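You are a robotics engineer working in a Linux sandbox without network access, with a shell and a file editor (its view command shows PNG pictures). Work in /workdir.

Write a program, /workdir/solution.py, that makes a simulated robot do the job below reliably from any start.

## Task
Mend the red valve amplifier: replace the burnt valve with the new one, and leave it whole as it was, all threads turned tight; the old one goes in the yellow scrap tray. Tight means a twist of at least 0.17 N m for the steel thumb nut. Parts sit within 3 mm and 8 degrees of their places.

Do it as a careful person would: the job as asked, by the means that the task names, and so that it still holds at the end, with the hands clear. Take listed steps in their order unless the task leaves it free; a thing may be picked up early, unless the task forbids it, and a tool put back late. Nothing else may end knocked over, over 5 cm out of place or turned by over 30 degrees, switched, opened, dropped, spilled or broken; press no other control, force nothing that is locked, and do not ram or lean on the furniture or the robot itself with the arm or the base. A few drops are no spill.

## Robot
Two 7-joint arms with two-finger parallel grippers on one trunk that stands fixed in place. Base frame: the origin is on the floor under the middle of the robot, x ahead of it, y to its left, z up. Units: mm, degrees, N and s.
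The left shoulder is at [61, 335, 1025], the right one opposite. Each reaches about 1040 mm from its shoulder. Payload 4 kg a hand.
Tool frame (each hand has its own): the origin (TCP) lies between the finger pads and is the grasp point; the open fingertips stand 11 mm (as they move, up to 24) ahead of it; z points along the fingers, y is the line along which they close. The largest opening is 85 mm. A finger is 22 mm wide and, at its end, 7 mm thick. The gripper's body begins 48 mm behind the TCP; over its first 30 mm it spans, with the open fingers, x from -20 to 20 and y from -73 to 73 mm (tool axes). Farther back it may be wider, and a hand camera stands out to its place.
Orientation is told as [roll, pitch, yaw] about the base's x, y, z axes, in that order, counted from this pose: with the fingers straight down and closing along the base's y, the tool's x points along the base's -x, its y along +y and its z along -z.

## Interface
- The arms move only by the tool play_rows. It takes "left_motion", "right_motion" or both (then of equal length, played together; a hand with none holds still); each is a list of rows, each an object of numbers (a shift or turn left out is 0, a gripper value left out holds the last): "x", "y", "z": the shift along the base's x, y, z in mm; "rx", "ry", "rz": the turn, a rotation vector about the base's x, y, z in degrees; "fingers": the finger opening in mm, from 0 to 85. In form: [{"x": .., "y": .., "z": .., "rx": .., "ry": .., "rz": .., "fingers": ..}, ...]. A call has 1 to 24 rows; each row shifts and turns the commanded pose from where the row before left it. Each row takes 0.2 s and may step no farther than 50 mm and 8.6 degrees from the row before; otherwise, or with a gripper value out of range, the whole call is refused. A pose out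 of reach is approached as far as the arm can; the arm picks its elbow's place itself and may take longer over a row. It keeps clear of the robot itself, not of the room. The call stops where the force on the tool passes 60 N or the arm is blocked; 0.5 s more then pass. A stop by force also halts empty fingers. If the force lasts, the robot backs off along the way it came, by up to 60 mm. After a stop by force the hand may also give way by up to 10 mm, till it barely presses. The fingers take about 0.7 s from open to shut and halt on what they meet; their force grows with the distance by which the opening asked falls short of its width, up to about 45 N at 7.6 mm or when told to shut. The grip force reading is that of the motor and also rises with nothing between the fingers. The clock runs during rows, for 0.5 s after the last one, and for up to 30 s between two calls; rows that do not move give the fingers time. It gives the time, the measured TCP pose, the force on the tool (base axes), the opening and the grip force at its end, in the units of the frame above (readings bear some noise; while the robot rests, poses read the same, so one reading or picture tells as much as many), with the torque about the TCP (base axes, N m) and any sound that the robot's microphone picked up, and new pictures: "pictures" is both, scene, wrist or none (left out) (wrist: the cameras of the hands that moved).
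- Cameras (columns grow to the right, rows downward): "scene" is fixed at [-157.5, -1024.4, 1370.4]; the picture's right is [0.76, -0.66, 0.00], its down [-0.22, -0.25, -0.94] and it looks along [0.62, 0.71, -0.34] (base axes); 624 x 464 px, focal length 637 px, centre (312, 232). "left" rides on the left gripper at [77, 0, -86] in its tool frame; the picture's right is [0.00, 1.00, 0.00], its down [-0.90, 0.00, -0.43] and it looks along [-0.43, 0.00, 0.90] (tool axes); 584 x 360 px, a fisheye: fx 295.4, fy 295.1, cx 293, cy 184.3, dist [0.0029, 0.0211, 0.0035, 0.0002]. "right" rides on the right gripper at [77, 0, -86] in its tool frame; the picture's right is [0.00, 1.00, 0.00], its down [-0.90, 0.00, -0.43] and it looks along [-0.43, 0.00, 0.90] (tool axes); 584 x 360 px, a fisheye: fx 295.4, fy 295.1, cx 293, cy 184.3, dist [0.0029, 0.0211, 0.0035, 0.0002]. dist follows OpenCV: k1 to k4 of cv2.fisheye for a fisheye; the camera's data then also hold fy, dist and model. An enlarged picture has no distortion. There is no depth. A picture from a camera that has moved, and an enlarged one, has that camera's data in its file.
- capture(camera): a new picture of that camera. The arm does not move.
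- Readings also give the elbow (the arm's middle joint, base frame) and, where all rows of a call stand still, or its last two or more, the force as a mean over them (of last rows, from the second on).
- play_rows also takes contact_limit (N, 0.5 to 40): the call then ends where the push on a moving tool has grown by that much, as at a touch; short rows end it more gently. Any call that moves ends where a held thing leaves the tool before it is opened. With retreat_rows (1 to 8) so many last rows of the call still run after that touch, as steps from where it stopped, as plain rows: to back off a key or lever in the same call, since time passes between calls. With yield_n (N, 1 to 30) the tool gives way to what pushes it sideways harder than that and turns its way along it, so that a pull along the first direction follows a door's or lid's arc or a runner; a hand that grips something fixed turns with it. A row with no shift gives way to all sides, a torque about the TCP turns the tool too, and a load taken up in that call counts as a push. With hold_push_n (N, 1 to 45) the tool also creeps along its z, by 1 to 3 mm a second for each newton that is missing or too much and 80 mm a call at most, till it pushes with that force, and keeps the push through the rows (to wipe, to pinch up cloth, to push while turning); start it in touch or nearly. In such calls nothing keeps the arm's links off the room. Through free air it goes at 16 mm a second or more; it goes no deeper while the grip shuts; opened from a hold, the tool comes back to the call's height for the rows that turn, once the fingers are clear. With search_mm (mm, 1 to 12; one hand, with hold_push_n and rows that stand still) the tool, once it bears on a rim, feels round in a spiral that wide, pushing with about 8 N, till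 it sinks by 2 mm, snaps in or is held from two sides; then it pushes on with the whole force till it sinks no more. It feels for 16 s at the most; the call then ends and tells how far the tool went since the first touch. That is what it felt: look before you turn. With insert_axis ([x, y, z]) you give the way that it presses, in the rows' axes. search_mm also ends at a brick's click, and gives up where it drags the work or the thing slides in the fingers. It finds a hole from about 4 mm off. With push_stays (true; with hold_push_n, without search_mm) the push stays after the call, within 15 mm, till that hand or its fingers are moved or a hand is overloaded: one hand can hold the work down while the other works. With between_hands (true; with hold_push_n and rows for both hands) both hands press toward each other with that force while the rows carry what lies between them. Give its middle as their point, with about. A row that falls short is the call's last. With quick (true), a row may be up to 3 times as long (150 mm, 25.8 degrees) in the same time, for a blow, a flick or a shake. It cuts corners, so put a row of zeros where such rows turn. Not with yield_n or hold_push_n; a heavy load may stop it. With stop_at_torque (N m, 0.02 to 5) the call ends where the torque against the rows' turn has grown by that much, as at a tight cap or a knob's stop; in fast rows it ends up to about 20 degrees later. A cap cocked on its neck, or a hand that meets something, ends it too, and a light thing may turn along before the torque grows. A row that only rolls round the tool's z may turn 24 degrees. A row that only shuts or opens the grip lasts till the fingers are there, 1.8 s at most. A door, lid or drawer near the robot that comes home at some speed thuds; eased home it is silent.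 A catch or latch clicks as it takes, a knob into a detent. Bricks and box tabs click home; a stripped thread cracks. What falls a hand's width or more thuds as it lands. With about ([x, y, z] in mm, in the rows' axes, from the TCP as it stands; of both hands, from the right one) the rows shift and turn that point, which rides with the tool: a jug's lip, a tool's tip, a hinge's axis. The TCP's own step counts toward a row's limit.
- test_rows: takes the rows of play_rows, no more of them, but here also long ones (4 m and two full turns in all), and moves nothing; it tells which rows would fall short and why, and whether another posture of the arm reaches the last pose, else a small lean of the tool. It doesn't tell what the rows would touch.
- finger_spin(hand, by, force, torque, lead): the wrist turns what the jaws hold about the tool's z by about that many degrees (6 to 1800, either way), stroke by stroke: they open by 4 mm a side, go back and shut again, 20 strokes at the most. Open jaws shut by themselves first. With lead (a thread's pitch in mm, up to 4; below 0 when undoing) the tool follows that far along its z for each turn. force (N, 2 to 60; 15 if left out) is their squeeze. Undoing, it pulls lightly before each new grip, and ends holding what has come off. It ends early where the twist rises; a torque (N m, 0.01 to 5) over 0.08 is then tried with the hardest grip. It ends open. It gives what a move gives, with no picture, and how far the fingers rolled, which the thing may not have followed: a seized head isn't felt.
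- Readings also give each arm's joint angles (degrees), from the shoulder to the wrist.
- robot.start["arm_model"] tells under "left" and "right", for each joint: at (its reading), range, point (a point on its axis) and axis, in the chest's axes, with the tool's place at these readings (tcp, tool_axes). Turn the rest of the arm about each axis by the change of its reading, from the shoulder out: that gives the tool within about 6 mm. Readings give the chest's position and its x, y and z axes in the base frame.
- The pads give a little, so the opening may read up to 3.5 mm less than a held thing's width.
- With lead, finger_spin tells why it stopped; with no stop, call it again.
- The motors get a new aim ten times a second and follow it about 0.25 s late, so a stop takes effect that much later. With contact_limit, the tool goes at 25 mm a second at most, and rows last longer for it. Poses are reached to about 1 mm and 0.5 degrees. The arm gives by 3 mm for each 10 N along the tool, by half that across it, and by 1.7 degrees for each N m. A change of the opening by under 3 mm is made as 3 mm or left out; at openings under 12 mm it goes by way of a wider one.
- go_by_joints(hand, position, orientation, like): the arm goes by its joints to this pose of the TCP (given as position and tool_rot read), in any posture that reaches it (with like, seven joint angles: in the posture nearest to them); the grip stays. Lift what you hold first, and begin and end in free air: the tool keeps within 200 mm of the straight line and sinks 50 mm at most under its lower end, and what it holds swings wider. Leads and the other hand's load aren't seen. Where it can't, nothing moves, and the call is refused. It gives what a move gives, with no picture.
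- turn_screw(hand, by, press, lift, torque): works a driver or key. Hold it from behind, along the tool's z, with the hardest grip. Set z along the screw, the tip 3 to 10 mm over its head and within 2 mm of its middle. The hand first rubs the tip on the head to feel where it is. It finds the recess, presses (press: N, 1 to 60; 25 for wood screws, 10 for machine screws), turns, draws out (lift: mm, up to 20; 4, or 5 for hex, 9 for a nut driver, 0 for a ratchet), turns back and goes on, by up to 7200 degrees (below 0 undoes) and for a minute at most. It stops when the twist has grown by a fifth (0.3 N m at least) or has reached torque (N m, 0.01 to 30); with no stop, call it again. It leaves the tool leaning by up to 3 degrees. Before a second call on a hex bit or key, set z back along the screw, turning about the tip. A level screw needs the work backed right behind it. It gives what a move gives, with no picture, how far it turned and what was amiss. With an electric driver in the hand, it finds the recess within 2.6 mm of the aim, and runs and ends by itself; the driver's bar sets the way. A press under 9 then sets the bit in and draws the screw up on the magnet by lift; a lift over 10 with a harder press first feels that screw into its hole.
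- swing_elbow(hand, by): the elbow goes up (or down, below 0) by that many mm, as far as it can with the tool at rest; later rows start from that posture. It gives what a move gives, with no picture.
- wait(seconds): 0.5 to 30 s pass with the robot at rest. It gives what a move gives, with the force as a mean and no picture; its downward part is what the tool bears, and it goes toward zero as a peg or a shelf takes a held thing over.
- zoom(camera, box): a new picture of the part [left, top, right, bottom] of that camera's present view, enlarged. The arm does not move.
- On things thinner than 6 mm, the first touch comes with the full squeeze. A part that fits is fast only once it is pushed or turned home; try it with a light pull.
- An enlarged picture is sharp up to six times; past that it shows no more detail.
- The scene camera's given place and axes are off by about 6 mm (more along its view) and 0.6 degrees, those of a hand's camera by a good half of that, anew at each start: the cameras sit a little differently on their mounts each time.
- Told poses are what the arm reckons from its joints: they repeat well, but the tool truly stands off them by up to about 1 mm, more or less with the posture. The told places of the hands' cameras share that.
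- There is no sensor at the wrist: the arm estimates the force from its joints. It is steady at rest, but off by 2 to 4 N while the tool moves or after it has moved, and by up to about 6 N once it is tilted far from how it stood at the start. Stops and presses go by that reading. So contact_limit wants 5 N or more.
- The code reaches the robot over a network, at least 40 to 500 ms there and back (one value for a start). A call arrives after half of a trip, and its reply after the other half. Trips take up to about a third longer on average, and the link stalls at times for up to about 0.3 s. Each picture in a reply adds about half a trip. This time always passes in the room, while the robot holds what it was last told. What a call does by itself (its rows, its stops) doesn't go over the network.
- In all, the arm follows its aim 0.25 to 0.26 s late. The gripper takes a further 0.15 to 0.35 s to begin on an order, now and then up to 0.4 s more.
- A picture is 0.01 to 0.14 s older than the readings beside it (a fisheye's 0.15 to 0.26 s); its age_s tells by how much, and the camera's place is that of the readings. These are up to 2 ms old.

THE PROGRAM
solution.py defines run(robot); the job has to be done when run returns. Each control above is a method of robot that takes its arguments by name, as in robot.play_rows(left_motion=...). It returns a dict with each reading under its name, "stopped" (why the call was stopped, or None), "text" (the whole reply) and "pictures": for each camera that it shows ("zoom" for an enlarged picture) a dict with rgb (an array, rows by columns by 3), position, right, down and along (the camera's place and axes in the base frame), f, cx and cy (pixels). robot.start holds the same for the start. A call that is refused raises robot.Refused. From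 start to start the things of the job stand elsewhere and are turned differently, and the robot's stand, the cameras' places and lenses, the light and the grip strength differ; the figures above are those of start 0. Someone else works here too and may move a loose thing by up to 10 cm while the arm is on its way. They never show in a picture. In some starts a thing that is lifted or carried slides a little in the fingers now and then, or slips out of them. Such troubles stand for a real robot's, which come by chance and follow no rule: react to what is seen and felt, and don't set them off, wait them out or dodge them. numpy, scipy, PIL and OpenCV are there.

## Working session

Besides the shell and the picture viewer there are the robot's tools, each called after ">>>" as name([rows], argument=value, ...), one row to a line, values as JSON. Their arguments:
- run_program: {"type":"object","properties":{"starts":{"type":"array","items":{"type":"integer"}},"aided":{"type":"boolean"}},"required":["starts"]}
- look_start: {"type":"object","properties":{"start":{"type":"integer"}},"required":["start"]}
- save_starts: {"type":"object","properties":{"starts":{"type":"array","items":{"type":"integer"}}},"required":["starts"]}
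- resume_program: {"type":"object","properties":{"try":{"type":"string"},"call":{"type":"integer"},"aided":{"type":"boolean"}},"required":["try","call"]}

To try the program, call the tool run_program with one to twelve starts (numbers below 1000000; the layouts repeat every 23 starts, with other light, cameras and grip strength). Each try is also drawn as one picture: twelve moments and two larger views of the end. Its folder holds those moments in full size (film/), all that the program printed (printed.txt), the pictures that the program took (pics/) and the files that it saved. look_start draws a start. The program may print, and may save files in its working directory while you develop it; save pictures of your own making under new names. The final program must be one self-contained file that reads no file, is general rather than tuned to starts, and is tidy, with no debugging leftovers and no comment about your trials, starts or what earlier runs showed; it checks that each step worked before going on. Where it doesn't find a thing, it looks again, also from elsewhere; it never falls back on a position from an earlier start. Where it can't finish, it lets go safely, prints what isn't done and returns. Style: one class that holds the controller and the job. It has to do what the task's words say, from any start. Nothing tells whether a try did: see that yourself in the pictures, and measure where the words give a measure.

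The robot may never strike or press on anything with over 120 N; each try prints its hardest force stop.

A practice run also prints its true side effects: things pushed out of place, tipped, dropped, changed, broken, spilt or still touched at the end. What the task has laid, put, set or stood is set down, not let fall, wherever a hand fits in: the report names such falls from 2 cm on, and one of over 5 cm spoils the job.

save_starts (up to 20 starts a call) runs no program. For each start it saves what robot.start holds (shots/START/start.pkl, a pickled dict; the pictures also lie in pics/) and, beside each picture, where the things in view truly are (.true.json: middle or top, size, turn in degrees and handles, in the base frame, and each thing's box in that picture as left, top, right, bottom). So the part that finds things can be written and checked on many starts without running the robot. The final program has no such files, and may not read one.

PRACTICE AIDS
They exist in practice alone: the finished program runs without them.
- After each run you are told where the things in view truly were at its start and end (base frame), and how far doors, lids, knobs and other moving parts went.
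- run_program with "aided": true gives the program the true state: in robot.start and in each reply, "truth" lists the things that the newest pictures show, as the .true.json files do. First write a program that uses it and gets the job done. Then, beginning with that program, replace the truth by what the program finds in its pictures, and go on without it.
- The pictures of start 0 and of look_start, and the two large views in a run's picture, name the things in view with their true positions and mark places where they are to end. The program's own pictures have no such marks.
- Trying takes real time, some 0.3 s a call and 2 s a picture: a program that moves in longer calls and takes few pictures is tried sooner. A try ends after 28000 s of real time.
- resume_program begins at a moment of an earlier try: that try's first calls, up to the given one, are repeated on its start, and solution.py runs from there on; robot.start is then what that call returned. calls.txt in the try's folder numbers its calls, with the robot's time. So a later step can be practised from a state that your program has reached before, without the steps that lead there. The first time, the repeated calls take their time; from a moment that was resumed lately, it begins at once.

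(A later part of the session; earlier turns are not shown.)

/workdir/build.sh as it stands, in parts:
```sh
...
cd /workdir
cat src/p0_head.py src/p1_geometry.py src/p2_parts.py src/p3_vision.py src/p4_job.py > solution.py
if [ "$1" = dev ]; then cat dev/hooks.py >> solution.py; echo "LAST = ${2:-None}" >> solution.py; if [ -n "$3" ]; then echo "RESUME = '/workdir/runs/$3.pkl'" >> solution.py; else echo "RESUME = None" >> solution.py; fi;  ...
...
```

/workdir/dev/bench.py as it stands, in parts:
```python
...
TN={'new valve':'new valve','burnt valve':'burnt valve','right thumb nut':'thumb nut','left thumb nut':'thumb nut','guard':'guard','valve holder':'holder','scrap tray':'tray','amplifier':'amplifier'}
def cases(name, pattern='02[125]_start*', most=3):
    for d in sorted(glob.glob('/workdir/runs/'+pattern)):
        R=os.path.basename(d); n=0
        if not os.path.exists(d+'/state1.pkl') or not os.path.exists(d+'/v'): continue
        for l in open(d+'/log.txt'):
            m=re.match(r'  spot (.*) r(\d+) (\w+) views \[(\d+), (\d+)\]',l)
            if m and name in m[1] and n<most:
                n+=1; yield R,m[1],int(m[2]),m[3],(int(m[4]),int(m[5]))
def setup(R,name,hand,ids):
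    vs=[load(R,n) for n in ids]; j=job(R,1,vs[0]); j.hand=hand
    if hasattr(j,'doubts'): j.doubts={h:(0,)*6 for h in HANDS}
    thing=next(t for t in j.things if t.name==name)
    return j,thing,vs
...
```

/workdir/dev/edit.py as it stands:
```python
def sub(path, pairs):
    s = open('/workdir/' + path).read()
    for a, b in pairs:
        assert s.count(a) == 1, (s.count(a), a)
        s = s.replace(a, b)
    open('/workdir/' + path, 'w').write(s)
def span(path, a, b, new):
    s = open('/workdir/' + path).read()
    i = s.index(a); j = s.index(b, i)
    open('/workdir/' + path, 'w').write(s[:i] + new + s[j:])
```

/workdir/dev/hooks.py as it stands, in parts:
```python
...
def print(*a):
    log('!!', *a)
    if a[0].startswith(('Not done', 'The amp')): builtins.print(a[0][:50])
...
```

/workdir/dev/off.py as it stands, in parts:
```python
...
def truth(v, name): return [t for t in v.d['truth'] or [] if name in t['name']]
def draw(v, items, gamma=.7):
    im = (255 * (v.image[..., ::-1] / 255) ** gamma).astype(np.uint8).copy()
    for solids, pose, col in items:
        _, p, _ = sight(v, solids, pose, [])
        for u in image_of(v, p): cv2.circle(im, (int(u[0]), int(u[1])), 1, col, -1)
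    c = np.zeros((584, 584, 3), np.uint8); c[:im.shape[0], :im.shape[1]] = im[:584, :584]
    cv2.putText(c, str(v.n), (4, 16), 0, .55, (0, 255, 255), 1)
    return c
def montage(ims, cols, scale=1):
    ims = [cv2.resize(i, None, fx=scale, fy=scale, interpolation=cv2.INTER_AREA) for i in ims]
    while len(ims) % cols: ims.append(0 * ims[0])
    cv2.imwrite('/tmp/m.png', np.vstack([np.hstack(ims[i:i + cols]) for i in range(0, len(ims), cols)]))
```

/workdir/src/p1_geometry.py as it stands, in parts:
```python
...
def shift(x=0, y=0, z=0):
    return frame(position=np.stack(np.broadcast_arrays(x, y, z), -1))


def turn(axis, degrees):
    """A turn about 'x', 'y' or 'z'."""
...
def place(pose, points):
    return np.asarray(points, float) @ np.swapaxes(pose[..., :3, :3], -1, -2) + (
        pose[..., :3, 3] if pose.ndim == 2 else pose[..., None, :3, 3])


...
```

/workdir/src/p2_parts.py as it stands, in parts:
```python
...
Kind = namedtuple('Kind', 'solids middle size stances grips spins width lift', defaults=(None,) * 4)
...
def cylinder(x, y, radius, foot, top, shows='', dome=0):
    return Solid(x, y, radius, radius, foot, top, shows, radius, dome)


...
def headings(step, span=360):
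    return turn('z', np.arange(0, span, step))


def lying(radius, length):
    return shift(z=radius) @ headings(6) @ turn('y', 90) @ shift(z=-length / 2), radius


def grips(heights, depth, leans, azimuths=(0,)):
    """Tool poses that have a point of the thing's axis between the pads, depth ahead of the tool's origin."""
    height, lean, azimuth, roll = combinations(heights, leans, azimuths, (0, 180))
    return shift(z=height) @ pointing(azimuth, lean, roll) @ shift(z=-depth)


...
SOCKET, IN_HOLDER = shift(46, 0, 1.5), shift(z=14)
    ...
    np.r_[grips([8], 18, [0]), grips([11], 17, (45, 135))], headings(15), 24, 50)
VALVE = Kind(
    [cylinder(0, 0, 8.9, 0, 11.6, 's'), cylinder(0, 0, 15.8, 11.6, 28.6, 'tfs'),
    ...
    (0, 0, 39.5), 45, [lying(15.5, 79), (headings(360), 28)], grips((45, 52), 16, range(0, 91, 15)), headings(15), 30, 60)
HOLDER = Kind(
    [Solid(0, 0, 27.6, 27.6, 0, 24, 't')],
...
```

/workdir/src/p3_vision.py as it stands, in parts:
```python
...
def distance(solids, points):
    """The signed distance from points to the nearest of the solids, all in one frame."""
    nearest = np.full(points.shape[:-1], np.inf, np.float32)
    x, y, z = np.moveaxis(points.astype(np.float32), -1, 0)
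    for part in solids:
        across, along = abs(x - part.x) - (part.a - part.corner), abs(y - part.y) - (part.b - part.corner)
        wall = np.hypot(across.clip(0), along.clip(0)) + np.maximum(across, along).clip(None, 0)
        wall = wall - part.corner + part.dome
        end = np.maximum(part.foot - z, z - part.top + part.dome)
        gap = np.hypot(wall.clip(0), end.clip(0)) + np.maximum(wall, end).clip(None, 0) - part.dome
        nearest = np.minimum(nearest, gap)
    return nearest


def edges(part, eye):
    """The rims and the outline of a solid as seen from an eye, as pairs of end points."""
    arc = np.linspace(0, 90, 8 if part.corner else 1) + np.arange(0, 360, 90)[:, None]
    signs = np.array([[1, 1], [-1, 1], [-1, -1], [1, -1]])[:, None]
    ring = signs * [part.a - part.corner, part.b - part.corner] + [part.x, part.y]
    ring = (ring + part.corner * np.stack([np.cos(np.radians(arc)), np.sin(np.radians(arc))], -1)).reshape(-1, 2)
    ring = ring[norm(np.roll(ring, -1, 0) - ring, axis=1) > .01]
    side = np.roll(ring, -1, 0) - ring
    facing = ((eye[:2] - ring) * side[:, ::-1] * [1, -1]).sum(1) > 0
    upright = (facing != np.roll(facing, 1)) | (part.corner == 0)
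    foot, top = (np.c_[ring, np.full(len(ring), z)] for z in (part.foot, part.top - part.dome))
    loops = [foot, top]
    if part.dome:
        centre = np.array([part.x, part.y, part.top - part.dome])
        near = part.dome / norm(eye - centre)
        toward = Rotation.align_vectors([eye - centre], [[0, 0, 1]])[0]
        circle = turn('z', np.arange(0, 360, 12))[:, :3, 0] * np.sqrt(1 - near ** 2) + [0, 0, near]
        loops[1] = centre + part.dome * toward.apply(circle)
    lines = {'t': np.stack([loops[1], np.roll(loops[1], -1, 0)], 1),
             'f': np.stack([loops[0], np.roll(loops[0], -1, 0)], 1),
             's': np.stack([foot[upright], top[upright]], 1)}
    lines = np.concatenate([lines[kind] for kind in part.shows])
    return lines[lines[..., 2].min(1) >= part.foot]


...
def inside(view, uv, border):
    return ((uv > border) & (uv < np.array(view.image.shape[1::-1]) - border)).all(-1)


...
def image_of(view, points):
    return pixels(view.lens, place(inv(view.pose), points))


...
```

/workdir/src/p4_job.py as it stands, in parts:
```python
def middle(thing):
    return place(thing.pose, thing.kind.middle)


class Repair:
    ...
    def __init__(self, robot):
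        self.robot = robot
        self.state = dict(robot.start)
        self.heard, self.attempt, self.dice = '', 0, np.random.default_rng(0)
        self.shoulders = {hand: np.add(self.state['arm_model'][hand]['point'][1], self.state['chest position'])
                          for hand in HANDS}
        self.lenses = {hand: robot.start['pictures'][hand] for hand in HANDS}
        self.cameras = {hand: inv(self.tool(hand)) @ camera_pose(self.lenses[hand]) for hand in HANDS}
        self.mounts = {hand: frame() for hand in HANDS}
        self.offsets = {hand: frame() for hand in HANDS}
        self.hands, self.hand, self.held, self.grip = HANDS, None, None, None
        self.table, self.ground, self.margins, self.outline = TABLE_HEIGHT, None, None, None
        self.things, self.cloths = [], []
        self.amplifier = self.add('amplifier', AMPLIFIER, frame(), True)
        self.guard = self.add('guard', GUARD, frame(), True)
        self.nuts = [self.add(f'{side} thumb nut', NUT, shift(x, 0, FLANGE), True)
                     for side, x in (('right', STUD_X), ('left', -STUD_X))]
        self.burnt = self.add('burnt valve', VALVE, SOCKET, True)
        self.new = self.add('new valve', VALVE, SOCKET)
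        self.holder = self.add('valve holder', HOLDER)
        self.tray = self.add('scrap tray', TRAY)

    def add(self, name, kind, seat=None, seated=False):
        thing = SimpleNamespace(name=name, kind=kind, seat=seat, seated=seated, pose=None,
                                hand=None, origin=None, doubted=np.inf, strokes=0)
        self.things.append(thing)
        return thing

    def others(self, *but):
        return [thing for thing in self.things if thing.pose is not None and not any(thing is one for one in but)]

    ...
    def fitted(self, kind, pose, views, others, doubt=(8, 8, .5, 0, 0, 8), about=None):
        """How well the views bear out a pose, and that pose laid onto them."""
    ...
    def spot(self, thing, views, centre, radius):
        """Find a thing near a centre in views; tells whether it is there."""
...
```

```bash
cd /workdir && cat dev/hooks.py dev/bench.py dev/off.py dev/dry.py dev/edit.py
```

```text
# ================= dev hooks
import pickle, time, builtins, traceback, os
np.set_printoptions(precision=1, suppress=True, linewidth=200)
_log = open('log.txt', 'a', buffering=1)
def log(*a): _log.write(' '.join(map(str, a)) + '\n')
def print(*a):
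    log('!!', *a)
    if a[0].startswith(('Not done', 'The amp')): builtins.print(a[0][:50])
NAMES = {'amplifier': 'red valve amplifier', 'guard': 'black valve guard', 'right thumb nut': 'steel thumb nut', 'left thumb nut': 'steel thumb nut', 'burnt valve': 'burnt valve', 'new valve': 'new valve', 'valve holder': 'wooden valve holder', 'scrap tray': 'yellow scrap tray'}
CENTRE = {'amplifier': (0, 29, 3), 'guard': (0, 0, 44), 'valve holder': (0, 0, 12.5), 'scrap tray': (0, 0, 15)}
class Dev(Repair):
    calls = 0; npic = 0; events = []
    def error(s, thing):
        if thing.pose is None: return None
        c = place(thing.pose, CENTRE.get(thing.name, thing.kind.middle))
        T = [t for t in s.state.get('truth') or [] if t['name'] == NAMES.get(thing.name) and 'centre' in t]
        if not T: return c
        t = min(T, key=lambda t: norm(c - t['centre']))
        return f"at {c} err {c - t['centre']} yaw {heading(thing.pose[:3, 0]):.1f}/{t['yaw']} tilt {tilt(thing.pose):.1f}/{t['tilt']}"
    def call(s, control, **a):
        before = s.state[(s.hand or 'left') + '_joint angles']
        try: r = super().call(control, **a)
        finally:
            s.calls += 1
            if s.state.get('stopped') and control not in ('zoom', 'capture'): log('    stop', s.state['stopped'].split(';')[0].replace('the force on the tool changed by as much as was asked', 'touch')[8:120], where(s.here()), s.state[s.hand + '_contact_force'], s.state['time_s'])
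        if r.get('heard'): log('    heard', r['heard'], s.state['time_s'])
        if control == 'go_by_joints': log('    jump', np.round(before), np.round(s.state[s.hand + '_joint angles']))
        return r
    def picture(s, *a):
        v = super().picture(*a); v.n = s.npic; s.npic += 1
        os.makedirs('v', exist_ok=True)
        p = dict(v.lens); p['rgb'] = cv2.imencode('.png', p['rgb'])[1]
        pickle.dump(dict(pic=p, pose=v.pose, tool=s.here(), hand=s.hand, width=s.state[s.hand + '_width'], truth=s.state.get('truth'), held=s.held and s.held.name, grip=s.grip,
                         things={t.name: (t.pose, t.seated) for t in s.things}), open(f'v/{v.n}.pkl', 'wb'))
        return v
    def fitted(s, *a, **k):
        r = super().fitted(*a, **k); s.fits.append(round(float(r[0]), 2)); return r
    fits = []
    def spot(s, thing, views, centre, radius):
        t = time.process_time(); r = super().spot(thing, views, centre, radius)
        log(f'  spot {thing.name} r{radius} {s.hand} views', [v.n for v in views], r, s.fits, s.error(thing), f'cpu {time.process_time() - t:.1f}'); s.fits = []
        return r
    def inspect(s):
        g = s.grip
        before = s.held.pose; super().inspect(); after = s.held.pose
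        s.held.pose = before; e0 = s.error(s.held); s.held.pose = after
        log('  inspect', s.held.name, 'view', s.npic - 1, s.fits, 'change', between(inv(g), inv(s.grip)), '\n     was', e0, '\n     now', s.error(s.held)); s.fits = []
    def calibrate(s, hand, target):
        super().calibrate(hand, target); log('  calibrate', hand, between(frame(), s.mounts[hand]), s.error(s.guard))
    def take(s, thing, aim):
        t = time.process_time(); r = super().best_grasp(thing, aim)
        if r: g = r[2]; log('  grasp', thing.name, r[0], 'lean', round(180 - tilt(g)), 'camera', 'top' if g[2, 0] > 0 else 'below', 'h', round(place(g, [0, 0, 16])[2]), 'tool lean', round(180 - tilt(thing.pose @ r[1] @ g)), f'cpu {time.process_time() - t:.1f}')
        super().take(thing, aim)
    def make_way(s, thing, aim):
        t = time.process_time(); log('  make way for', thing.name); super().make_way(thing, aim); log(f'  made way cpu {time.process_time() - t:.1f}')
    def centre(s, pose, sense):
        o = where(s.offsets[s.hand]); super().centre(pose, sense); log('  centre', s.hand, where(s.offsets[s.hand]) - o, 'total', where(s.offsets[s.hand]), 'F', s.state[s.hand + '_contact_force'], 'at', where(s.here()))
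    def catches(s, nut):
        r = super().catches(nut); log('  catches', r, where(nut.pose), s.state[s.hand + '_contact_force']); return r
    def jump(s, goal):
        r = super().jump(goal)
        if not r: log('    jump refused', where(s.here()), where(goal), np.round(s.state[s.hand + '_joint angles']))
        return r
    def check(s, thing, target):
        try: super().check(thing, target)
        finally: log('  check', thing.name, 'view', s.npic - 1, s.fits, s.error(thing)); s.fits = []
    def lower(s, *a, **k):
        r = super().lower(*a, **k); log('  lowered', s.held.name, round(s.too_high(r), 1), where(r), 'joints', np.round(s.state[s.hand + '_joint angles']), 't', s.state['time_s']); return r
    def feel_in(s, w):
        a = s.here(); t = s.state['time_s']; super().feel_in(w); log('  felt', between(a, s.here()), 'F', s.state[s.hand + '_contact_force'], 'dt', round(s.state['time_s'] - t))
    def lift(s, thing, pose):
        log('  lift', thing.name, s.hand, 'strokes', thing.strokes, 'width', s.state[s.hand + '_width'], 'force', s.state[s.hand + '_grasp_force'], 'joints', np.round(s.state[s.hand + '_joint angles']), 't', s.state['time_s']); super().lift(thing, pose)
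    def release(s):
        log('  release', s.held.name, middle(s.held), 'F', s.state[s.hand + '_contact_force']); super().release()
    def tighten(s, nut):
        s.tw = []
        try: super().tighten(nut)
        finally: log('  tighten', ' '.join(s.tw), 'z', round(s.here()[2, 3], 1)); s.tw = None
        s.picture(middle(nut), 40); log('  tight', s.error(nut))
    tw = None
    def fingers(s, o):
        T = s.state[s.hand + '_ft_torque'][2]; w = s.state[s.hand + '_width']; super().fingers(o)
        if s.tw is not None: s.tw.append(f"{min(n.strokes for n in s.nuts if n.seated and norm(middle(n) - where(s.here())) < 60)}:{T - s.state[s.hand + '_ft_torque'][2]:.2f}")
    def persist(s, step, *a):
        s.fits = []
        log(f"== {step.__name__} {[t.name for t in a]} t {s.state['time_s']} cpu {time.process_time():.0f} wall {time.time() - s.t0:.0f}")
        s.save(step.__name__)
        return super().persist(step, *a)
    def save(s, tag):
        d = {k: v for k, v in s.__dict__.items() if k not in ('robot', 'state', 'lenses')}
        pickle.dump(dict(d, time=s.state['time_s'], lenses={h: dict(l) for h, l in s.lenses.items()}, shoulders=s.shoulders, kinds=None,
                         things=[dict(vars(t), kind=None) for t in s.things], cloths=[(c.pose, [tuple(p) for p in c.kind.solids]) for c in s.cloths], **{k: None for k in ('amplifier', 'guard', 'nuts', 'burnt', 'new', 'holder', 'tray', 'held')}), open(f'state{s.stepno}.pkl', 'wb'))
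        s.stepno += 1
    stepno = 0
    def restore(s, path):
        d = pickle.load(open(path, 'rb'))
        for k in ('mounts', 'hands', 'hand', 'table', 'ground', 'margins', 'outline', 'lenses', 'cameras', 'stepno', 'offsets'): setattr(s, k, d.get(k))
        s.cloths = [SimpleNamespace(pose=p, kind=SimpleNamespace(solids=[Solid(*x) for x in c])) for p, c in d['cloths']]
        for k, t in enumerate(d['things']):
            vars(s.things[k]).update({a: b for a, b in t.items() if a != 'kind'})
    def steps(s): return super().steps()[s.stepno:LAST]
def run(robot):
    if RESUME:
        d = pickle.load(open(RESUME, 'rb')); robot.start.setdefault('pictures', {}).update(d['lenses'])
        if 'arm_model' not in robot.start: robot.start['arm_model'] = {h: {'point': [0, d['shoulders'][h] - robot.start['chest position']]} for h in HANDS}
    j = Dev(robot); j.t0 = time.time()
    if RESUME: j.restore(RESUME)
    try: j.run()
    except Exception: log('!! CRASH', traceback.format_exc()); builtins.print('CRASH')
    log('end', j.state['time_s'], 'wall', round(time.time() - j.t0))
"""bench.py NAME [RUNGLOB]: re-run spot from scratch on saved views"""
exec(open('/workdir/dev/off.py').read())
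import re
TN={'new valve':'new valve','burnt valve':'burnt valve','right thumb nut':'thumb nut','left thumb nut':'thumb nut','guard':'guard','valve holder':'holder','scrap tray':'tray','amplifier':'amplifier'}
def cases(name, pattern='02[125]_start*', most=3):
    for d in sorted(glob.glob('/workdir/runs/'+pattern)):
        R=os.path.basename(d); n=0
        if not os.path.exists(d+'/state1.pkl') or not os.path.exists(d+'/v'): continue
        for l in open(d+'/log.txt'):
            m=re.match(r'  spot (.*) r(\d+) (\w+) views \[(\d+), (\d+)\]',l)
            if m and name in m[1] and n<most:
                n+=1; yield R,m[1],int(m[2]),m[3],(int(m[4]),int(m[5]))
def setup(R,name,hand,ids):
    vs=[load(R,n) for n in ids]; j=job(R,1,vs[0]); j.hand=hand
    if hasattr(j,'doubts'): j.doubts={h:(0,)*6 for h in HANDS}
    thing=next(t for t in j.things if t.name==name)
    return j,thing,vs
if __name__=='__main__':
    out=[]; t0=time.time(); rng=np.random.default_rng(0)
    for R,name,r,hand,ids in cases(sys.argv[1],*sys.argv[2:3]):
        j,thing,vs=setup(R,name,hand,ids)
        T=[t for t in truth(vs[1],TN[name])]
        if not T: continue
        c=np.array([t.get('centre') or t['top'] for t in T]); 
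        if thing.pose is not None: c=c[np.argsort(norm(c-middle(thing),axis=1))]
        c=c[0]
        if not all(inside(v,image_of(v,c),60) for v in vs): continue
        if name!='guard': thing.pose=None
        else: thing.pose=shift(2000,0,0)@thing.pose
        thing.origin=None
        sup=[]; f=j.fitted; j.fitted=lambda *a,**k:(lambda r:(sup.append((r[0],norm((place(r[1],thing.kind.middle)-c)[:2]))),r)[1])(f(*a,**k))
        ok=j.spot(thing,vs,c+[*rng.uniform(-.5,.5,2)*r,0],r)
        e=norm((middle(thing)-c)[:2]) if ok else 99
        good=max([s for s,d in sup if d<8],default=0); bad=max([s for s,d in sup if d>=8],default=0)
        out.append((ok and e<8,good,bad,e,r))
        if not(ok and e<8) or bad>.5: print(R,name,r,ids,ok,round(e,1),round(good,2),round(bad,2))
    o=np.array(out,float); k=o[:,0]>0
    print(len(o),'ok',k.sum(),'good pct',np.percentile(o[k,1],[0,10,50]),'bad pct',np.percentile(o[:,2],[50,90,100]),'err',np.percentile(o[k,3],[50,90]),'cpu',round((time.time()-t0)/len(o),1))
"""offline helpers: rebuild a Repair from saved views"""
import sys, pickle, types, glob, os, time
import numpy as np, cv2
src = ''.join(open(f'/workdir/src/{n}.py').read() for n in ('p0_head', 'p1_geometry', 'p2_parts', 'p3_vision', 'p4_job'))
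exec(compile(src, '/workdir/solution.py', 'exec'))
np.set_printoptions(precision=2, suppress=True, linewidth=200)
def load(run, n):
    d = pickle.load(open(f'/workdir/runs/{run}/v/{n}.pkl', 'rb'))
    d['pic']['rgb'] = cv2.imdecode(d['pic']['rgb'], 1)
    sp = hand_spheres(d['width'])
    v = as_view(d['pic'], inv(camera_pose(d['pic'])) @ d['pose'], np.c_[place(d['tool'], sp[:, :3]), sp[:, 3]]); v.d = d; v.n = n
    return v
class Fake:
    Refused = KeyError
    def __init__(s, n=0): s.start = pickle.load(open(f'/workdir/shots/{n}/start.pkl', 'rb'))
def job(run, step, view=None):
    j = Repair(Fake()); d = pickle.load(open(f'/workdir/runs/{run}/state{step}.pkl', 'rb'))
    for k, v in d.items():
        if v is not None and k not in ('things', 'time', 'cloths'): setattr(j, k, v)
    j.cloths = [SimpleNamespace(pose=p, kind=SimpleNamespace(solids=[Solid(*x) for x in c])) for p, c in d.get('cloths', [])]
    for k, t in enumerate(d['things']):
        if t['name'] == 'cloth': j.cloths.append(SimpleNamespace(pose=t['pose'], kind=SimpleNamespace(solids=[Solid(*p) for p in t['kind']])))
        else: vars(j.things[k]).update({a: b for a, b in t.items() if a != 'kind'})
    if view is not None:
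        for t in j.things:
            if t.name != 'cloth': t.pose, t.seated = view.d['things'][t.name]
    return j
def truth(v, name): return [t for t in v.d['truth'] or [] if name in t['name']]
def draw(v, items, gamma=.7):
    im = (255 * (v.image[..., ::-1] / 255) ** gamma).astype(np.uint8).copy()
    for solids, pose, col in items:
        _, p, _ = sight(v, solids, pose, [])
        for u in image_of(v, p): cv2.circle(im, (int(u[0]), int(u[1])), 1, col, -1)
    c = np.zeros((584, 584, 3), np.uint8); c[:im.shape[0], :im.shape[1]] = im[:584, :584]
    cv2.putText(c, str(v.n), (4, 16), 0, .55, (0, 255, 255), 1)
    return c
def montage(ims, cols, scale=1):
    ims = [cv2.resize(i, None, fx=scale, fy=scale, interpolation=cv2.INTER_AREA) for i in ims]
    while len(ims) % cols: ims.append(0 * ims[0])
    cv2.imwrite('/tmp/m.png', np.vstack([np.hstack(ims[i:i + cols]) for i in range(0, len(ims), cols)]))
"""kinematic dry run of the planning from a saved state: dry.py RUN [RUN..]"""
exec(open('/workdir/dev/off.py').read())
class Dry(Repair):
    verbose = True
    def setup(s):
        s.poses = {h: s.rest(h) for h in HANDS}; s.robot.test_rows = s.test_rows; s.pulls = 0; s.sync(); s.nrows = 0; s.minroom = {}
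    def sync(s):
        for h in HANDS:
            s.state[h + '_position'] = where(s.poses[h]); s.state[h + '_tool_rot'] = Rotation.from_matrix(s.poses[h][:3, :3] @ DOWN).as_euler('xyz', degrees=True)
            s.state[h + '_joint angles'] = [0, 20, 0, 0, 0, 20, 0]
    def step(s, p, r):
        v = [r.get(k, 0) for k in ROW_KEYS]
        return frame(Rotation.from_rotvec(v[3:], degrees=True).as_matrix() @ p[:3, :3], where(p) + v[:3])
    def test_rows(s, **k):
        p = s.poses[s.hand]; last = None
        for r in list(k.values())[0]:
            p = s.step(p, r); j = posture(s.hand, s.shoulders[s.hand], p, 25)[0]
            if last is not None and abs(j - last)[[4, 6]].max() > 200 or abs(j[5]) > 117: return {'text': 'short'}
            last = j
        return {'text': ''}
    def call(s, control, **a):
        h = s.hand; stopped = None
        if control == 'go_by_joints':
            s.poses[h] = frame(Rotation.from_euler('xyz', a['orientation'], degrees=True).as_matrix() @ DOWN, a['position']); s.say('jump')
        if control == 'play_rows':
            for r in a[h + '_motion']:
                assert norm([r.get(k, 0) for k in 'xyz']) <= 50 and (norm([r.get(k, 0) for k in ('rx', 'ry', 'rz')]) <= 8.6 or abs(r['rz']) <= 24 and not r.get('rx')), r
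                p = s.step(s.poses[h], r); s.nrows += 1
                if r == {'z': 4.}: s.pulls += 1
                if r in ({'z': 4.}, {'z': -4.}) and (s.target.seated and s.target.strokes < 33 or s.held): continue
                if 'contact_limit' in a and s.held and (p @ inv(s.grip))[2, 3] < s.held.origin[2, 3] - 1:
                    stopped = 'touch'; s.heard += 'snap'; break
                s.poses[h] = p
                if 'fingers' in r:
                    s.state[h + '_width'] = r['fingers'] or s.target.kind.width
                    s.state[h + '_ft_torque'] = [0, 0, .4 if not r['fingers'] and s.target.strokes <= 0 else 0]
        s.sync()
        if s.held: s.held.pose = s.here() @ inv(s.grip)
        return {'stopped': stopped}
    def say(s, *a):
        if s.verbose: print('  ', *a)
    def picture(s, *a): return SimpleNamespace(pose=np.eye(4))
    def spot(s, *a): return True
    def fitted(s, kind, pose, *a): return (0 if kind is VALVE and not s.held and len(a[0]) == 2 else 1), pose
    def grasp(s, thing, hand, pose):
        s.target = thing; s.say('take', thing.name, hand, where(pose), 'lean', round(180 - tilt(pose)), 'ease', s.ease(hand, pose).round()); super().grasp(thing, hand, pose)
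    def release(s):
        s.say('put', s.held.name, middle(s.held), 'lean', round(180 - tilt(s.here())), 'ease', s.ease(s.hand, s.here()).round()); super().release()
    def persist(s, step, *a):
        s.stepname = step.__name__; return super().persist(step, *a)
    def steps(s): return super().steps()[1:]
def dry(run, edit=None, verbose=True):
    j = job(run, 1); j.__class__ = Dry; j.verbose = verbose; j.setup()
    if edit: edit(j)
    t = time.time(); j.run(); print(run, 'rows', j.nrows, 'cpu', round(time.time() - t, 1)); return j
if __name__ == '__main__':
    for run in sys.argv[1:]: dry(run)
def sub(path, pairs):
    s = open('/workdir/' + path).read()
    for a, b in pairs:
        assert s.count(a) == 1, (s.count(a), a)
        s = s.replace(a, b)
    open('/workdir/' + path, 'w').write(s)
def span(path, a, b, new):
    s = open('/workdir/' + path).read()
    i = s.index(a); j = s.index(b, i)
    open('/workdir/' + path, 'w').write(s[:i] + new + s[j:])
```

```bash
cd /workdir && cat > /tmp/e.py <<'EOF'
exec(open('/workdir/dev/edit.py').read())
sub('src/p3_vision.py', [("        nearest = np.minimum(nearest, gap)\n", "        nearest = np.minimum(nearest, np.maximum(gap, part.foot - z))\n"),
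 ("return lines[lines[..., 2].min(1) >= part.foot]", "return lines[lines[..., 2].min(1) > part.foot - .1]")])
span('src/p2_parts.py', "VALVE = Kind(", "HOLDER = Kind(", '''VALVE_BASE = [cylinder(0, 0, 8.9, 0, 11.6, 's'), cylinder(0, 0, 15.8, 11.6, 28.6, 'tfs')]
VALVE = Kind(
    VALVE_BASE + [cylinder(0, 0, 14.9, 28.6, 65, 's')._replace(clear=True), cylinder(0, 0, 14.9, 65, 79.8, 'tf', 14.9),
                  cylinder(0, 0, 12.3, 34, 35, 'f'), cylinder(0, 0, 12.3, 61.5, 62.5, 'f'), cylinder(0, 0, 6, 35, 61.5)],
    (0, 0, 39.5), 45, [lying(15.5, 79), (headings(360), 28)], grips((45, 52), 16, range(0, 91, 15)), headings(15), 30, 60)
BURNT_VALVE = VALVE._replace(
    solids=VALVE_BASE + [cylinder(0, 0, 14.9, 28.6, 79.8, 'ts', 14.9), cylinder(0, 0, 14.7, 66, 67.3, 't')])
''')
sub('src/p4_job.py', [("self.add('burnt valve', VALVE, SOCKET, True)", "self.add('burnt valve', BURNT_VALVE, SOCKET, True)")])
EOF
python /tmp/e.py && cat > /tmp/v.py <<'EOF'
exec(open('/workdir/dev/bench.py').read().split("if __name__")[0])
ims=[]
for nm,pat in (('new valve','025_start57'),('new valve','025_start48'),('new valve','025_start64'),('burnt valve','025_start64')):
    for R,name,r,hand,ids in list(cases(nm,pat,9))[-1:]:
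        j,thing,vs=setup(R,name,hand,ids)
        T=truth(vs[1],TN[name])[0]; c=np.array(T['centre'])
        ok=j.spot(thing,vs,c,25); print(R,ok,middle(thing)-c, j.fitted(thing.kind,thing.pose,vs,j.others(thing))[0])
        for v in vs: ims.append(draw(v,[(thing.kind.solids,thing.pose,(0,255,0))]))
montage(ims,4,.75)
EOF
python /tmp/v.py
```

```text
Traceback (most recent call last):
  File "/tmp/v.py", line 7, in <module>
    ok=j.spot(thing,vs,c,25); print(R,ok,middle(thing)-c, j.fitted(thing.kind,thing.pose,vs,j.others(thing))[0])
                                         ~~~~~~^^^^^^^
  File "/workdir/solution.py", line 483, in middle
  File "/workdir/solution.py", line 56, in place
    return np.asarray(points, float) @ np.swapaxes(pose[..., :3, :3], -1, -2) + (
                                                   ~~~~^^^^^^^^^^^^^
TypeError: 'NoneType' object is not subscriptable
```

View /tmp/m.png

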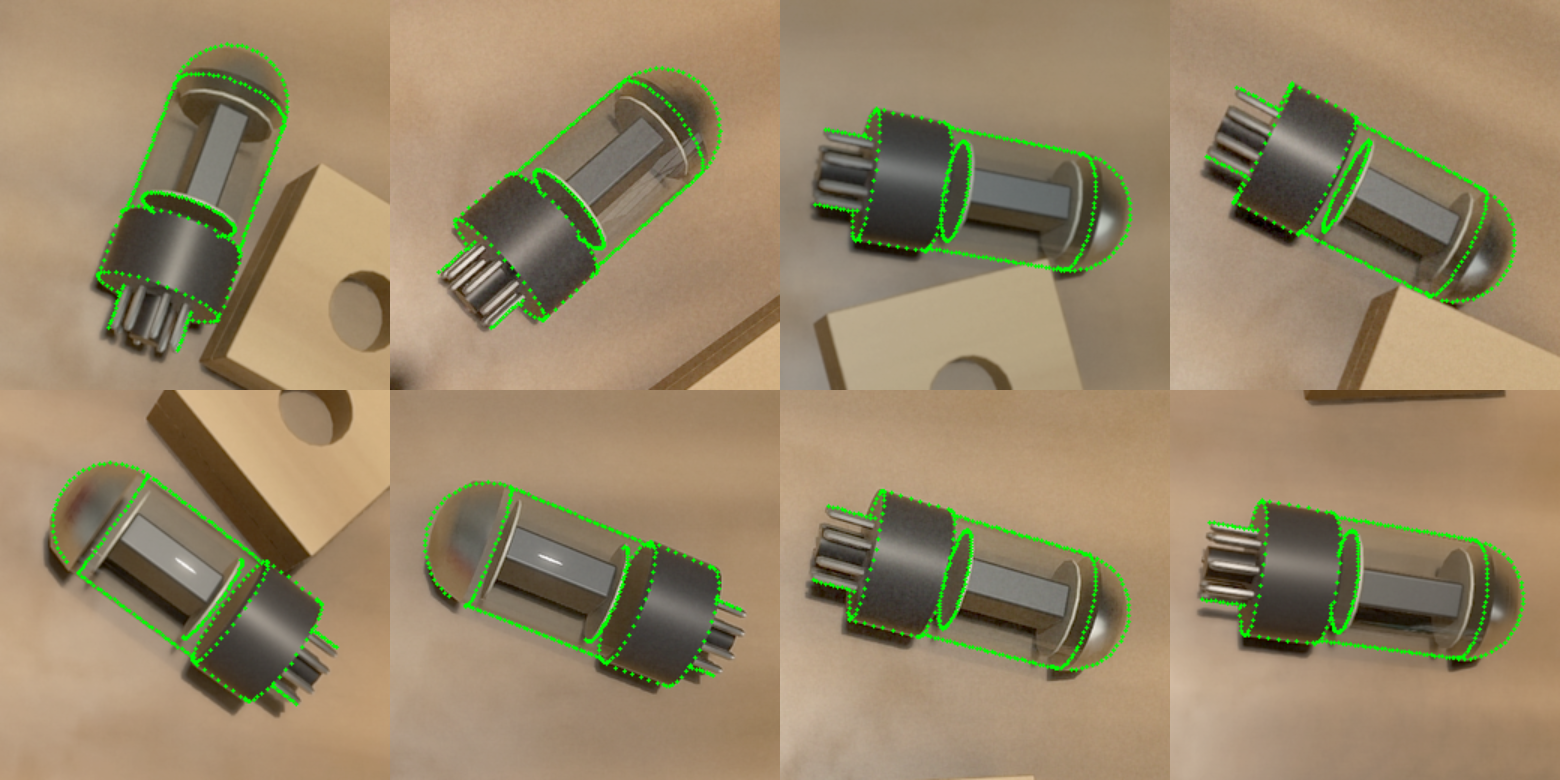

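```bash
cd /workdir && (python dev/bench.py "new valve" > /tmp/b1.txt & python dev/bench.py "burnt valve" > /tmp/b2.txt; wait; cat /tmp/b1.txt /tmp/b2.txt)
```

```text
021_start14 new valve 130 (22, 23) False 99 0 0.21
021_start14 new valve 25 (24, 25) False 99 0 0.12
021_start21 new valve 130 (22, 23) False 99 0 0.27
021_start21 new valve 25 (24, 25) False 99 0 0
022_start1 new valve 25 (24, 25) True 1.4 0.76 0.53
022_start1 new valve 25 (51, 52) True 1.4 0.76 0.53
022_start10 new valve 130 (55, 56) True 0.2 0.68 0.52
022_start10 new valve 25 (84, 85) True 0.9 0.76 0.57
022_start12 new valve 25 (24, 25) True 3.7 0.76 0.56
022_start12 new valve 25 (51, 52) True 3.7 0.75 0.57
022_start14 new valve 130 (22, 23) False 99 0 0.21
022_start14 new valve 25 (24, 25) False 99 0 0.15
022_start14 new valve 25 (51, 52) False 99 0 0.09
022_start16 new valve 25 (24, 25) True 1.4 0.72 0.56
022_start16 new valve 25 (51, 52) True 1.5 0.71 0.53
022_start21 new valve 130 (22, 23) False 99 0 0.27
022_start21 new valve 25 (24, 25) False 99 0 0.05
022_start21 new valve 25 (51, 52) False 99 0 0.07
022_start4 new valve 25 (24, 25) True 1.8 0.73 0.57
022_start4 new valve 25 (51, 52) True 1.9 0.71 0.57
022_start6 new valve 25 (24, 25) True 1.0 0.71 0.58
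022_start6 new valve 25 (51, 52) True 0.8 0.72 0.57
022_start9 new valve 25 (24, 25) True 2.1 0.76 0.57
022_start9 new valve 25 (51, 52) True 1.7 0.76 0.57
025_start46 new valve 25 (51, 52) True 0.8 0.75 0.58
025_start49 new valve 25 (24, 25) True 1.9 0.74 0.55
025_start49 new valve 25 (51, 52) True 1.5 0.76 0.55
025_start51 new valve 130 (22, 23) True 0.6 0.72 0.55
025_start51 new valve 25 (24, 25) True 0.3 0.74 0.56
025_start65 new valve 130 (22, 23) True 1.5 0.63 0.5
025_start65 new valve 25 (24, 25) True 1.5 0.71 0.54
025_start66 new valve 130 (22, 23) True 2.5 0.65 0.55
025_start66 new valve 25 (24, 25) True 3.2 0.74 0.55
025_start66 new valve 25 (51, 52) True 1.4 0.74 0.55
63 ok 53 good pct [0.59 0.62 0.71] bad pct [0.31 0.57 0.58] err [1.34 2.51] cpu 1.3
20 ok 20 good pct [0.81 0.84 0.86] bad pct [0.25 0.31 0.39] err [1.01 1.91] cpu 1.1
```

```bash
cd /workdir && sed -i "s/\[-1:\]/[:1]/; s/ok=j.spot(thing,vs,c,25)/thing.pose=None; ok=j.spot(thing,vs,c,25)/" /tmp/v.py && python /tmp/v.py
```

```text
025_start57 True [-0.59  0.44  0.34] 0.6273088095536574
025_start48 True [-1.53 -0.64  0.74] 0.6075081840117806
025_start64 True [ 2.16  0.45 -1.8 ] 0.6069675839525082
025_start64 True [ 0.32  1.08 -1.06] 0.8544203675324973
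```

View /tmp/m.png

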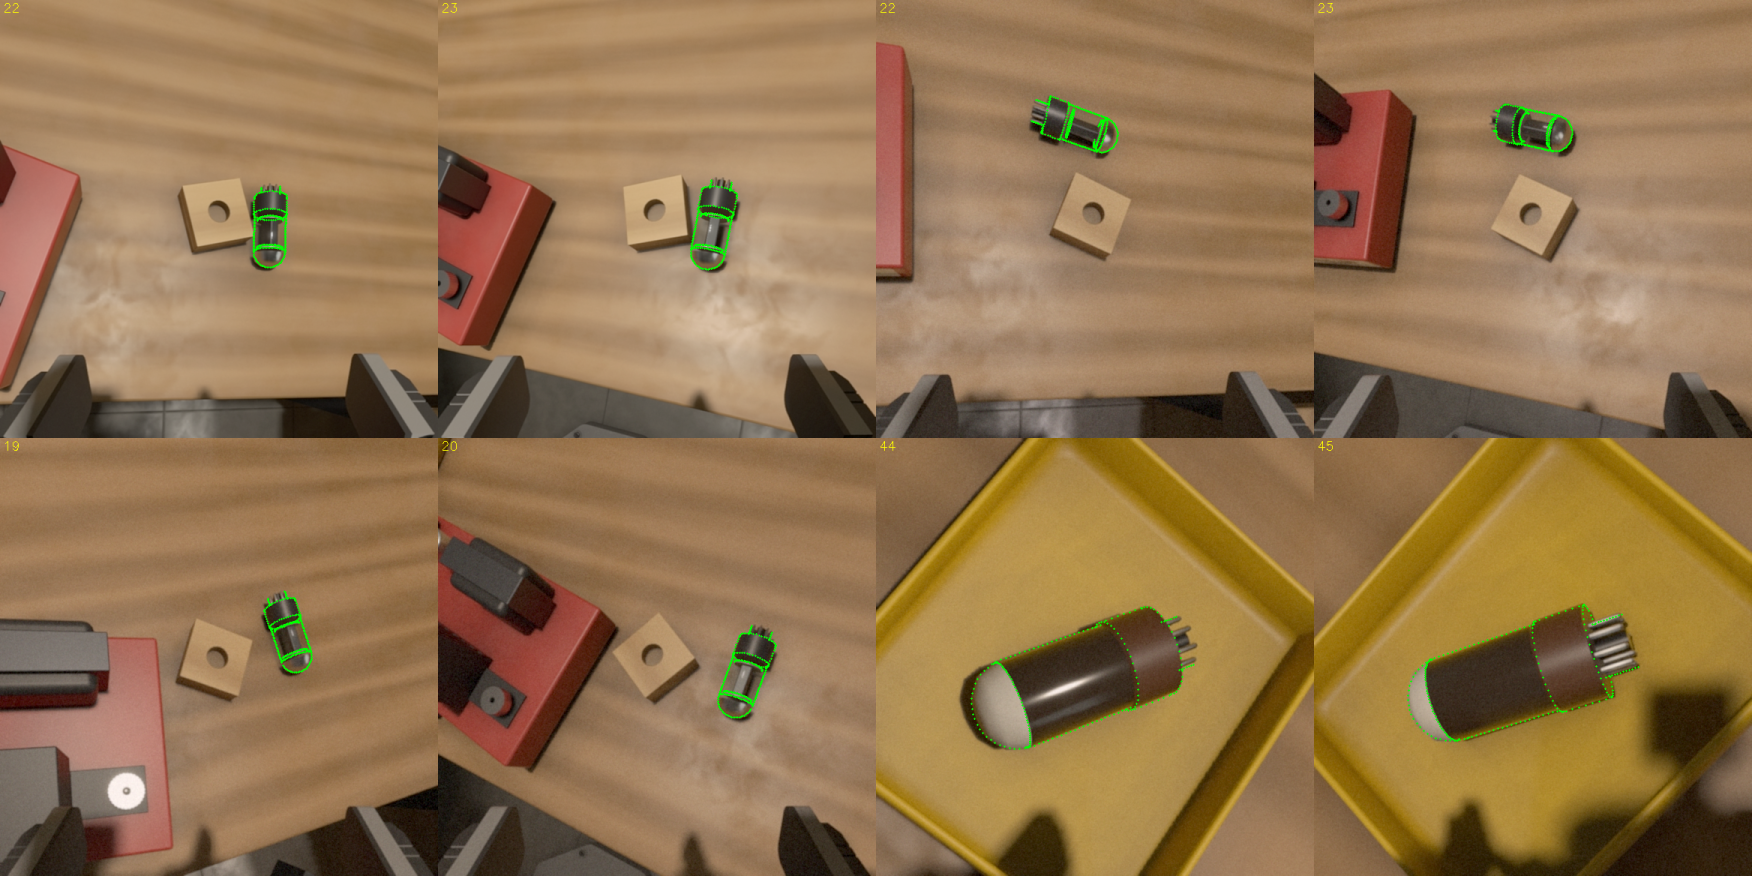

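```bash
cd /workdir && cat > /tmp/v2.py <<'EOF'
exec(open('/workdir/dev/bench.py').read().split("if __name__")[0])
C=[]
for R,name,r,hand,ids in cases('new valve'):
    if R.endswith(('t14','t21')): continue
    j,thing,vs=setup(R,name,hand,ids)
    T=truth(vs[1],'new valve')
    if not T: continue
    c=np.array(T[0]['centre'])
    if not all(inside(v,image_of(v,c),60) for v in vs): continue
    thing.pose=None; thing.origin=None
    if j.spot(thing,vs,c,25): C.append((j,vs,thing.pose,c,r,j.others(thing)))
B=VALVE_BASE
glass=cylinder(0,0,14.9,28.6,65,'s')._replace(clear=True)
an=cylinder(0,0,6,35,61.5)
V={'old':B+[cylinder(0,0,14.9,28.6,79.8,'ts',14.9)],
 'cur':VALVE.solids,
 'nogetter':B+[glass,cylinder(0,0,14.9,65,79.8,'t',14.9),cylinder(0,0,12.3,34,35,'f'),cylinder(0,0,12.3,61.5,62.5,'f'),an],
 'getter only':B+[glass,cylinder(0,0,14.9,65,79.8,'tf',14.9)],
 'top mica':B+[glass,cylinder(0,0,14.9,65,79.8,'t',14.9),cylinder(0,0,12.3,61.5,62.5,'f'),an],
 'low mica':B+[glass,cylinder(0,0,14.9,65,79.8,'t',14.9),cylinder(0,0,12.3,34,35,'f'),an],
 'low mica t':B+[glass,cylinder(0,0,14.9,65,79.8,'t',14.9),cylinder(0,0,12.3,34,35,'t'),an],
 'anode':B+[cylinder(0,0,14.9,28.6,79.8,'ts',14.9)._replace(clear=True),cylinder(0,0,7,36,61,'s')],
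}
for k,s in V.items():
    kind=VALVE._replace(solids=s); o=[]
    for j,vs,p,c,r,others in C:
        a,q=j.fitted(kind,p,vs,others); m=shift(*place(p,VALVE.middle))
        b=max(j.fitted(kind,m@turn('z',180)@inv(m)@p@shift(z=d),vs,others)[0] for d in (-8,0,8,16))
        o.append((a,b,a-b,norm((place(q,VALVE.middle)-c)[:2]),r))
    o=np.array(o); print(k,'good',np.percentile(o[:,0],[0,10,50]),'flip',np.percentile(o[:,1],[50,100]),'diff',np.percentile(o[:,2],[0,10]),'err',np.percentile(o[:,3],[50,90,100]),flush=True)
EOF
python /tmp/v2.py
```

```text
old good [0.62 0.67 0.79] flip [0.42 0.49] diff [0.22 0.27] err [1.16 2.49 4.13]
cur good [0.6  0.62 0.72] flip [0.54 0.58] diff [0.08 0.14] err [1.32 2.51 4.24]
nogetter good [0.64 0.67 0.8 ] flip [0.38 0.62] diff [0.18 0.22] err [1.31 2.54 4.25]
getter only good [0.55 0.58 0.67] flip [0.47 0.53] diff [0.1  0.15] err [1.29 2.43 4.07]
top mica good [0.6  0.68 0.78] flip [0.41 0.52] diff [0.22 0.28] err [1.2  2.55 4.16]
low mica good [0.61 0.66 0.81] flip [0.45 0.57] diff [0.21 0.26] err [1.19 2.48 4.2 ]
low mica t good [0.6  0.69 0.8 ] flip [0.4  0.52] diff [0.24 0.28] err [1.27 2.52 3.96]
anode good [0.5  0.56 0.66] flip [0.36 0.44] diff [0.18 0.23] err [1.19 2.5  4.15]
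```

```bash
cd /workdir && diff /tmp/src_before/p2_parts.py src/p2_parts.py; diff /tmp/src_before/p3_vision.py src/p3_vision.py
```

```text
5,6c5,6
< # corners and of its top; it shows the edges of its top, foot and sides that 'tfs' names.
< Solid = namedtuple('Solid', 'x y a b foot top shows corner dome', defaults=('', 0, 0))
---
> # corners and of its top; it shows the edges of its top, foot and sides that 'tfs' names, and may be clear.
> Solid = namedtuple('Solid', 'x y a b foot top shows corner dome clear', defaults=('', 0, 0, False))
28c28
<     return shift(z=radius) @ headings(10) @ turn('y', 90) @ shift(z=-length / 2), radius
---
>     return shift(z=radius) @ headings(6) @ turn('y', 90) @ shift(z=-length / 2), radius
40c40
< THREAD, STROKE, TIGHT = 5, 68, .2
---
> THREAD, STROKE = 5, 68
58a59
> VALVE_BASE = [cylinder(0, 0, 8.9, 0, 11.6, 's'), cylinder(0, 0, 15.8, 11.6, 28.6, 'tfs')]
60,61c61,62
<     [cylinder(0, 0, 15.8, 11.6, 28.6, 'tfs'), cylinder(0, 0, 14.9, 28.6, 79.8, 'ts', 14.9),
<      cylinder(0, 0, 8.9, 0, 11.6, 's')],
---
>     VALVE_BASE + [cylinder(0, 0, 14.9, 28.6, 65, 's')._replace(clear=True), cylinder(0, 0, 14.9, 65, 79.8, 'tf', 14.9),
>                   cylinder(0, 0, 12.3, 34, 35, 'f'), cylinder(0, 0, 12.3, 61.5, 62.5, 'f'), cylinder(0, 0, 6, 35, 61.5)],
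62a64,65
> BURNT_VALVE = VALVE._replace(
>     solids=VALVE_BASE + [cylinder(0, 0, 14.9, 28.6, 79.8, 'ts', 14.9), cylinder(0, 0, 14.7, 66, 67.3, 't')])
15c15
<         nearest = np.minimum(nearest, gap)
---
>         nearest = np.minimum(nearest, np.maximum(gap, part.foot - z))
40c40,41
<     return np.concatenate([lines[kind] for kind in part.shows])
---
>     lines = np.concatenate([lines[kind] for kind in part.shows])
>     return lines[lines[..., 2].min(1) > part.foot - .1]
54c55,56
<     shown = ~hidden(solids, points, eye) & (distance(solids, points) > -.3)
---
>     opaque = [part for part in solids if not part.clear]
>     shown = ~hidden(opaque, points, eye) & (distance(opaque, points) > -.3)
```

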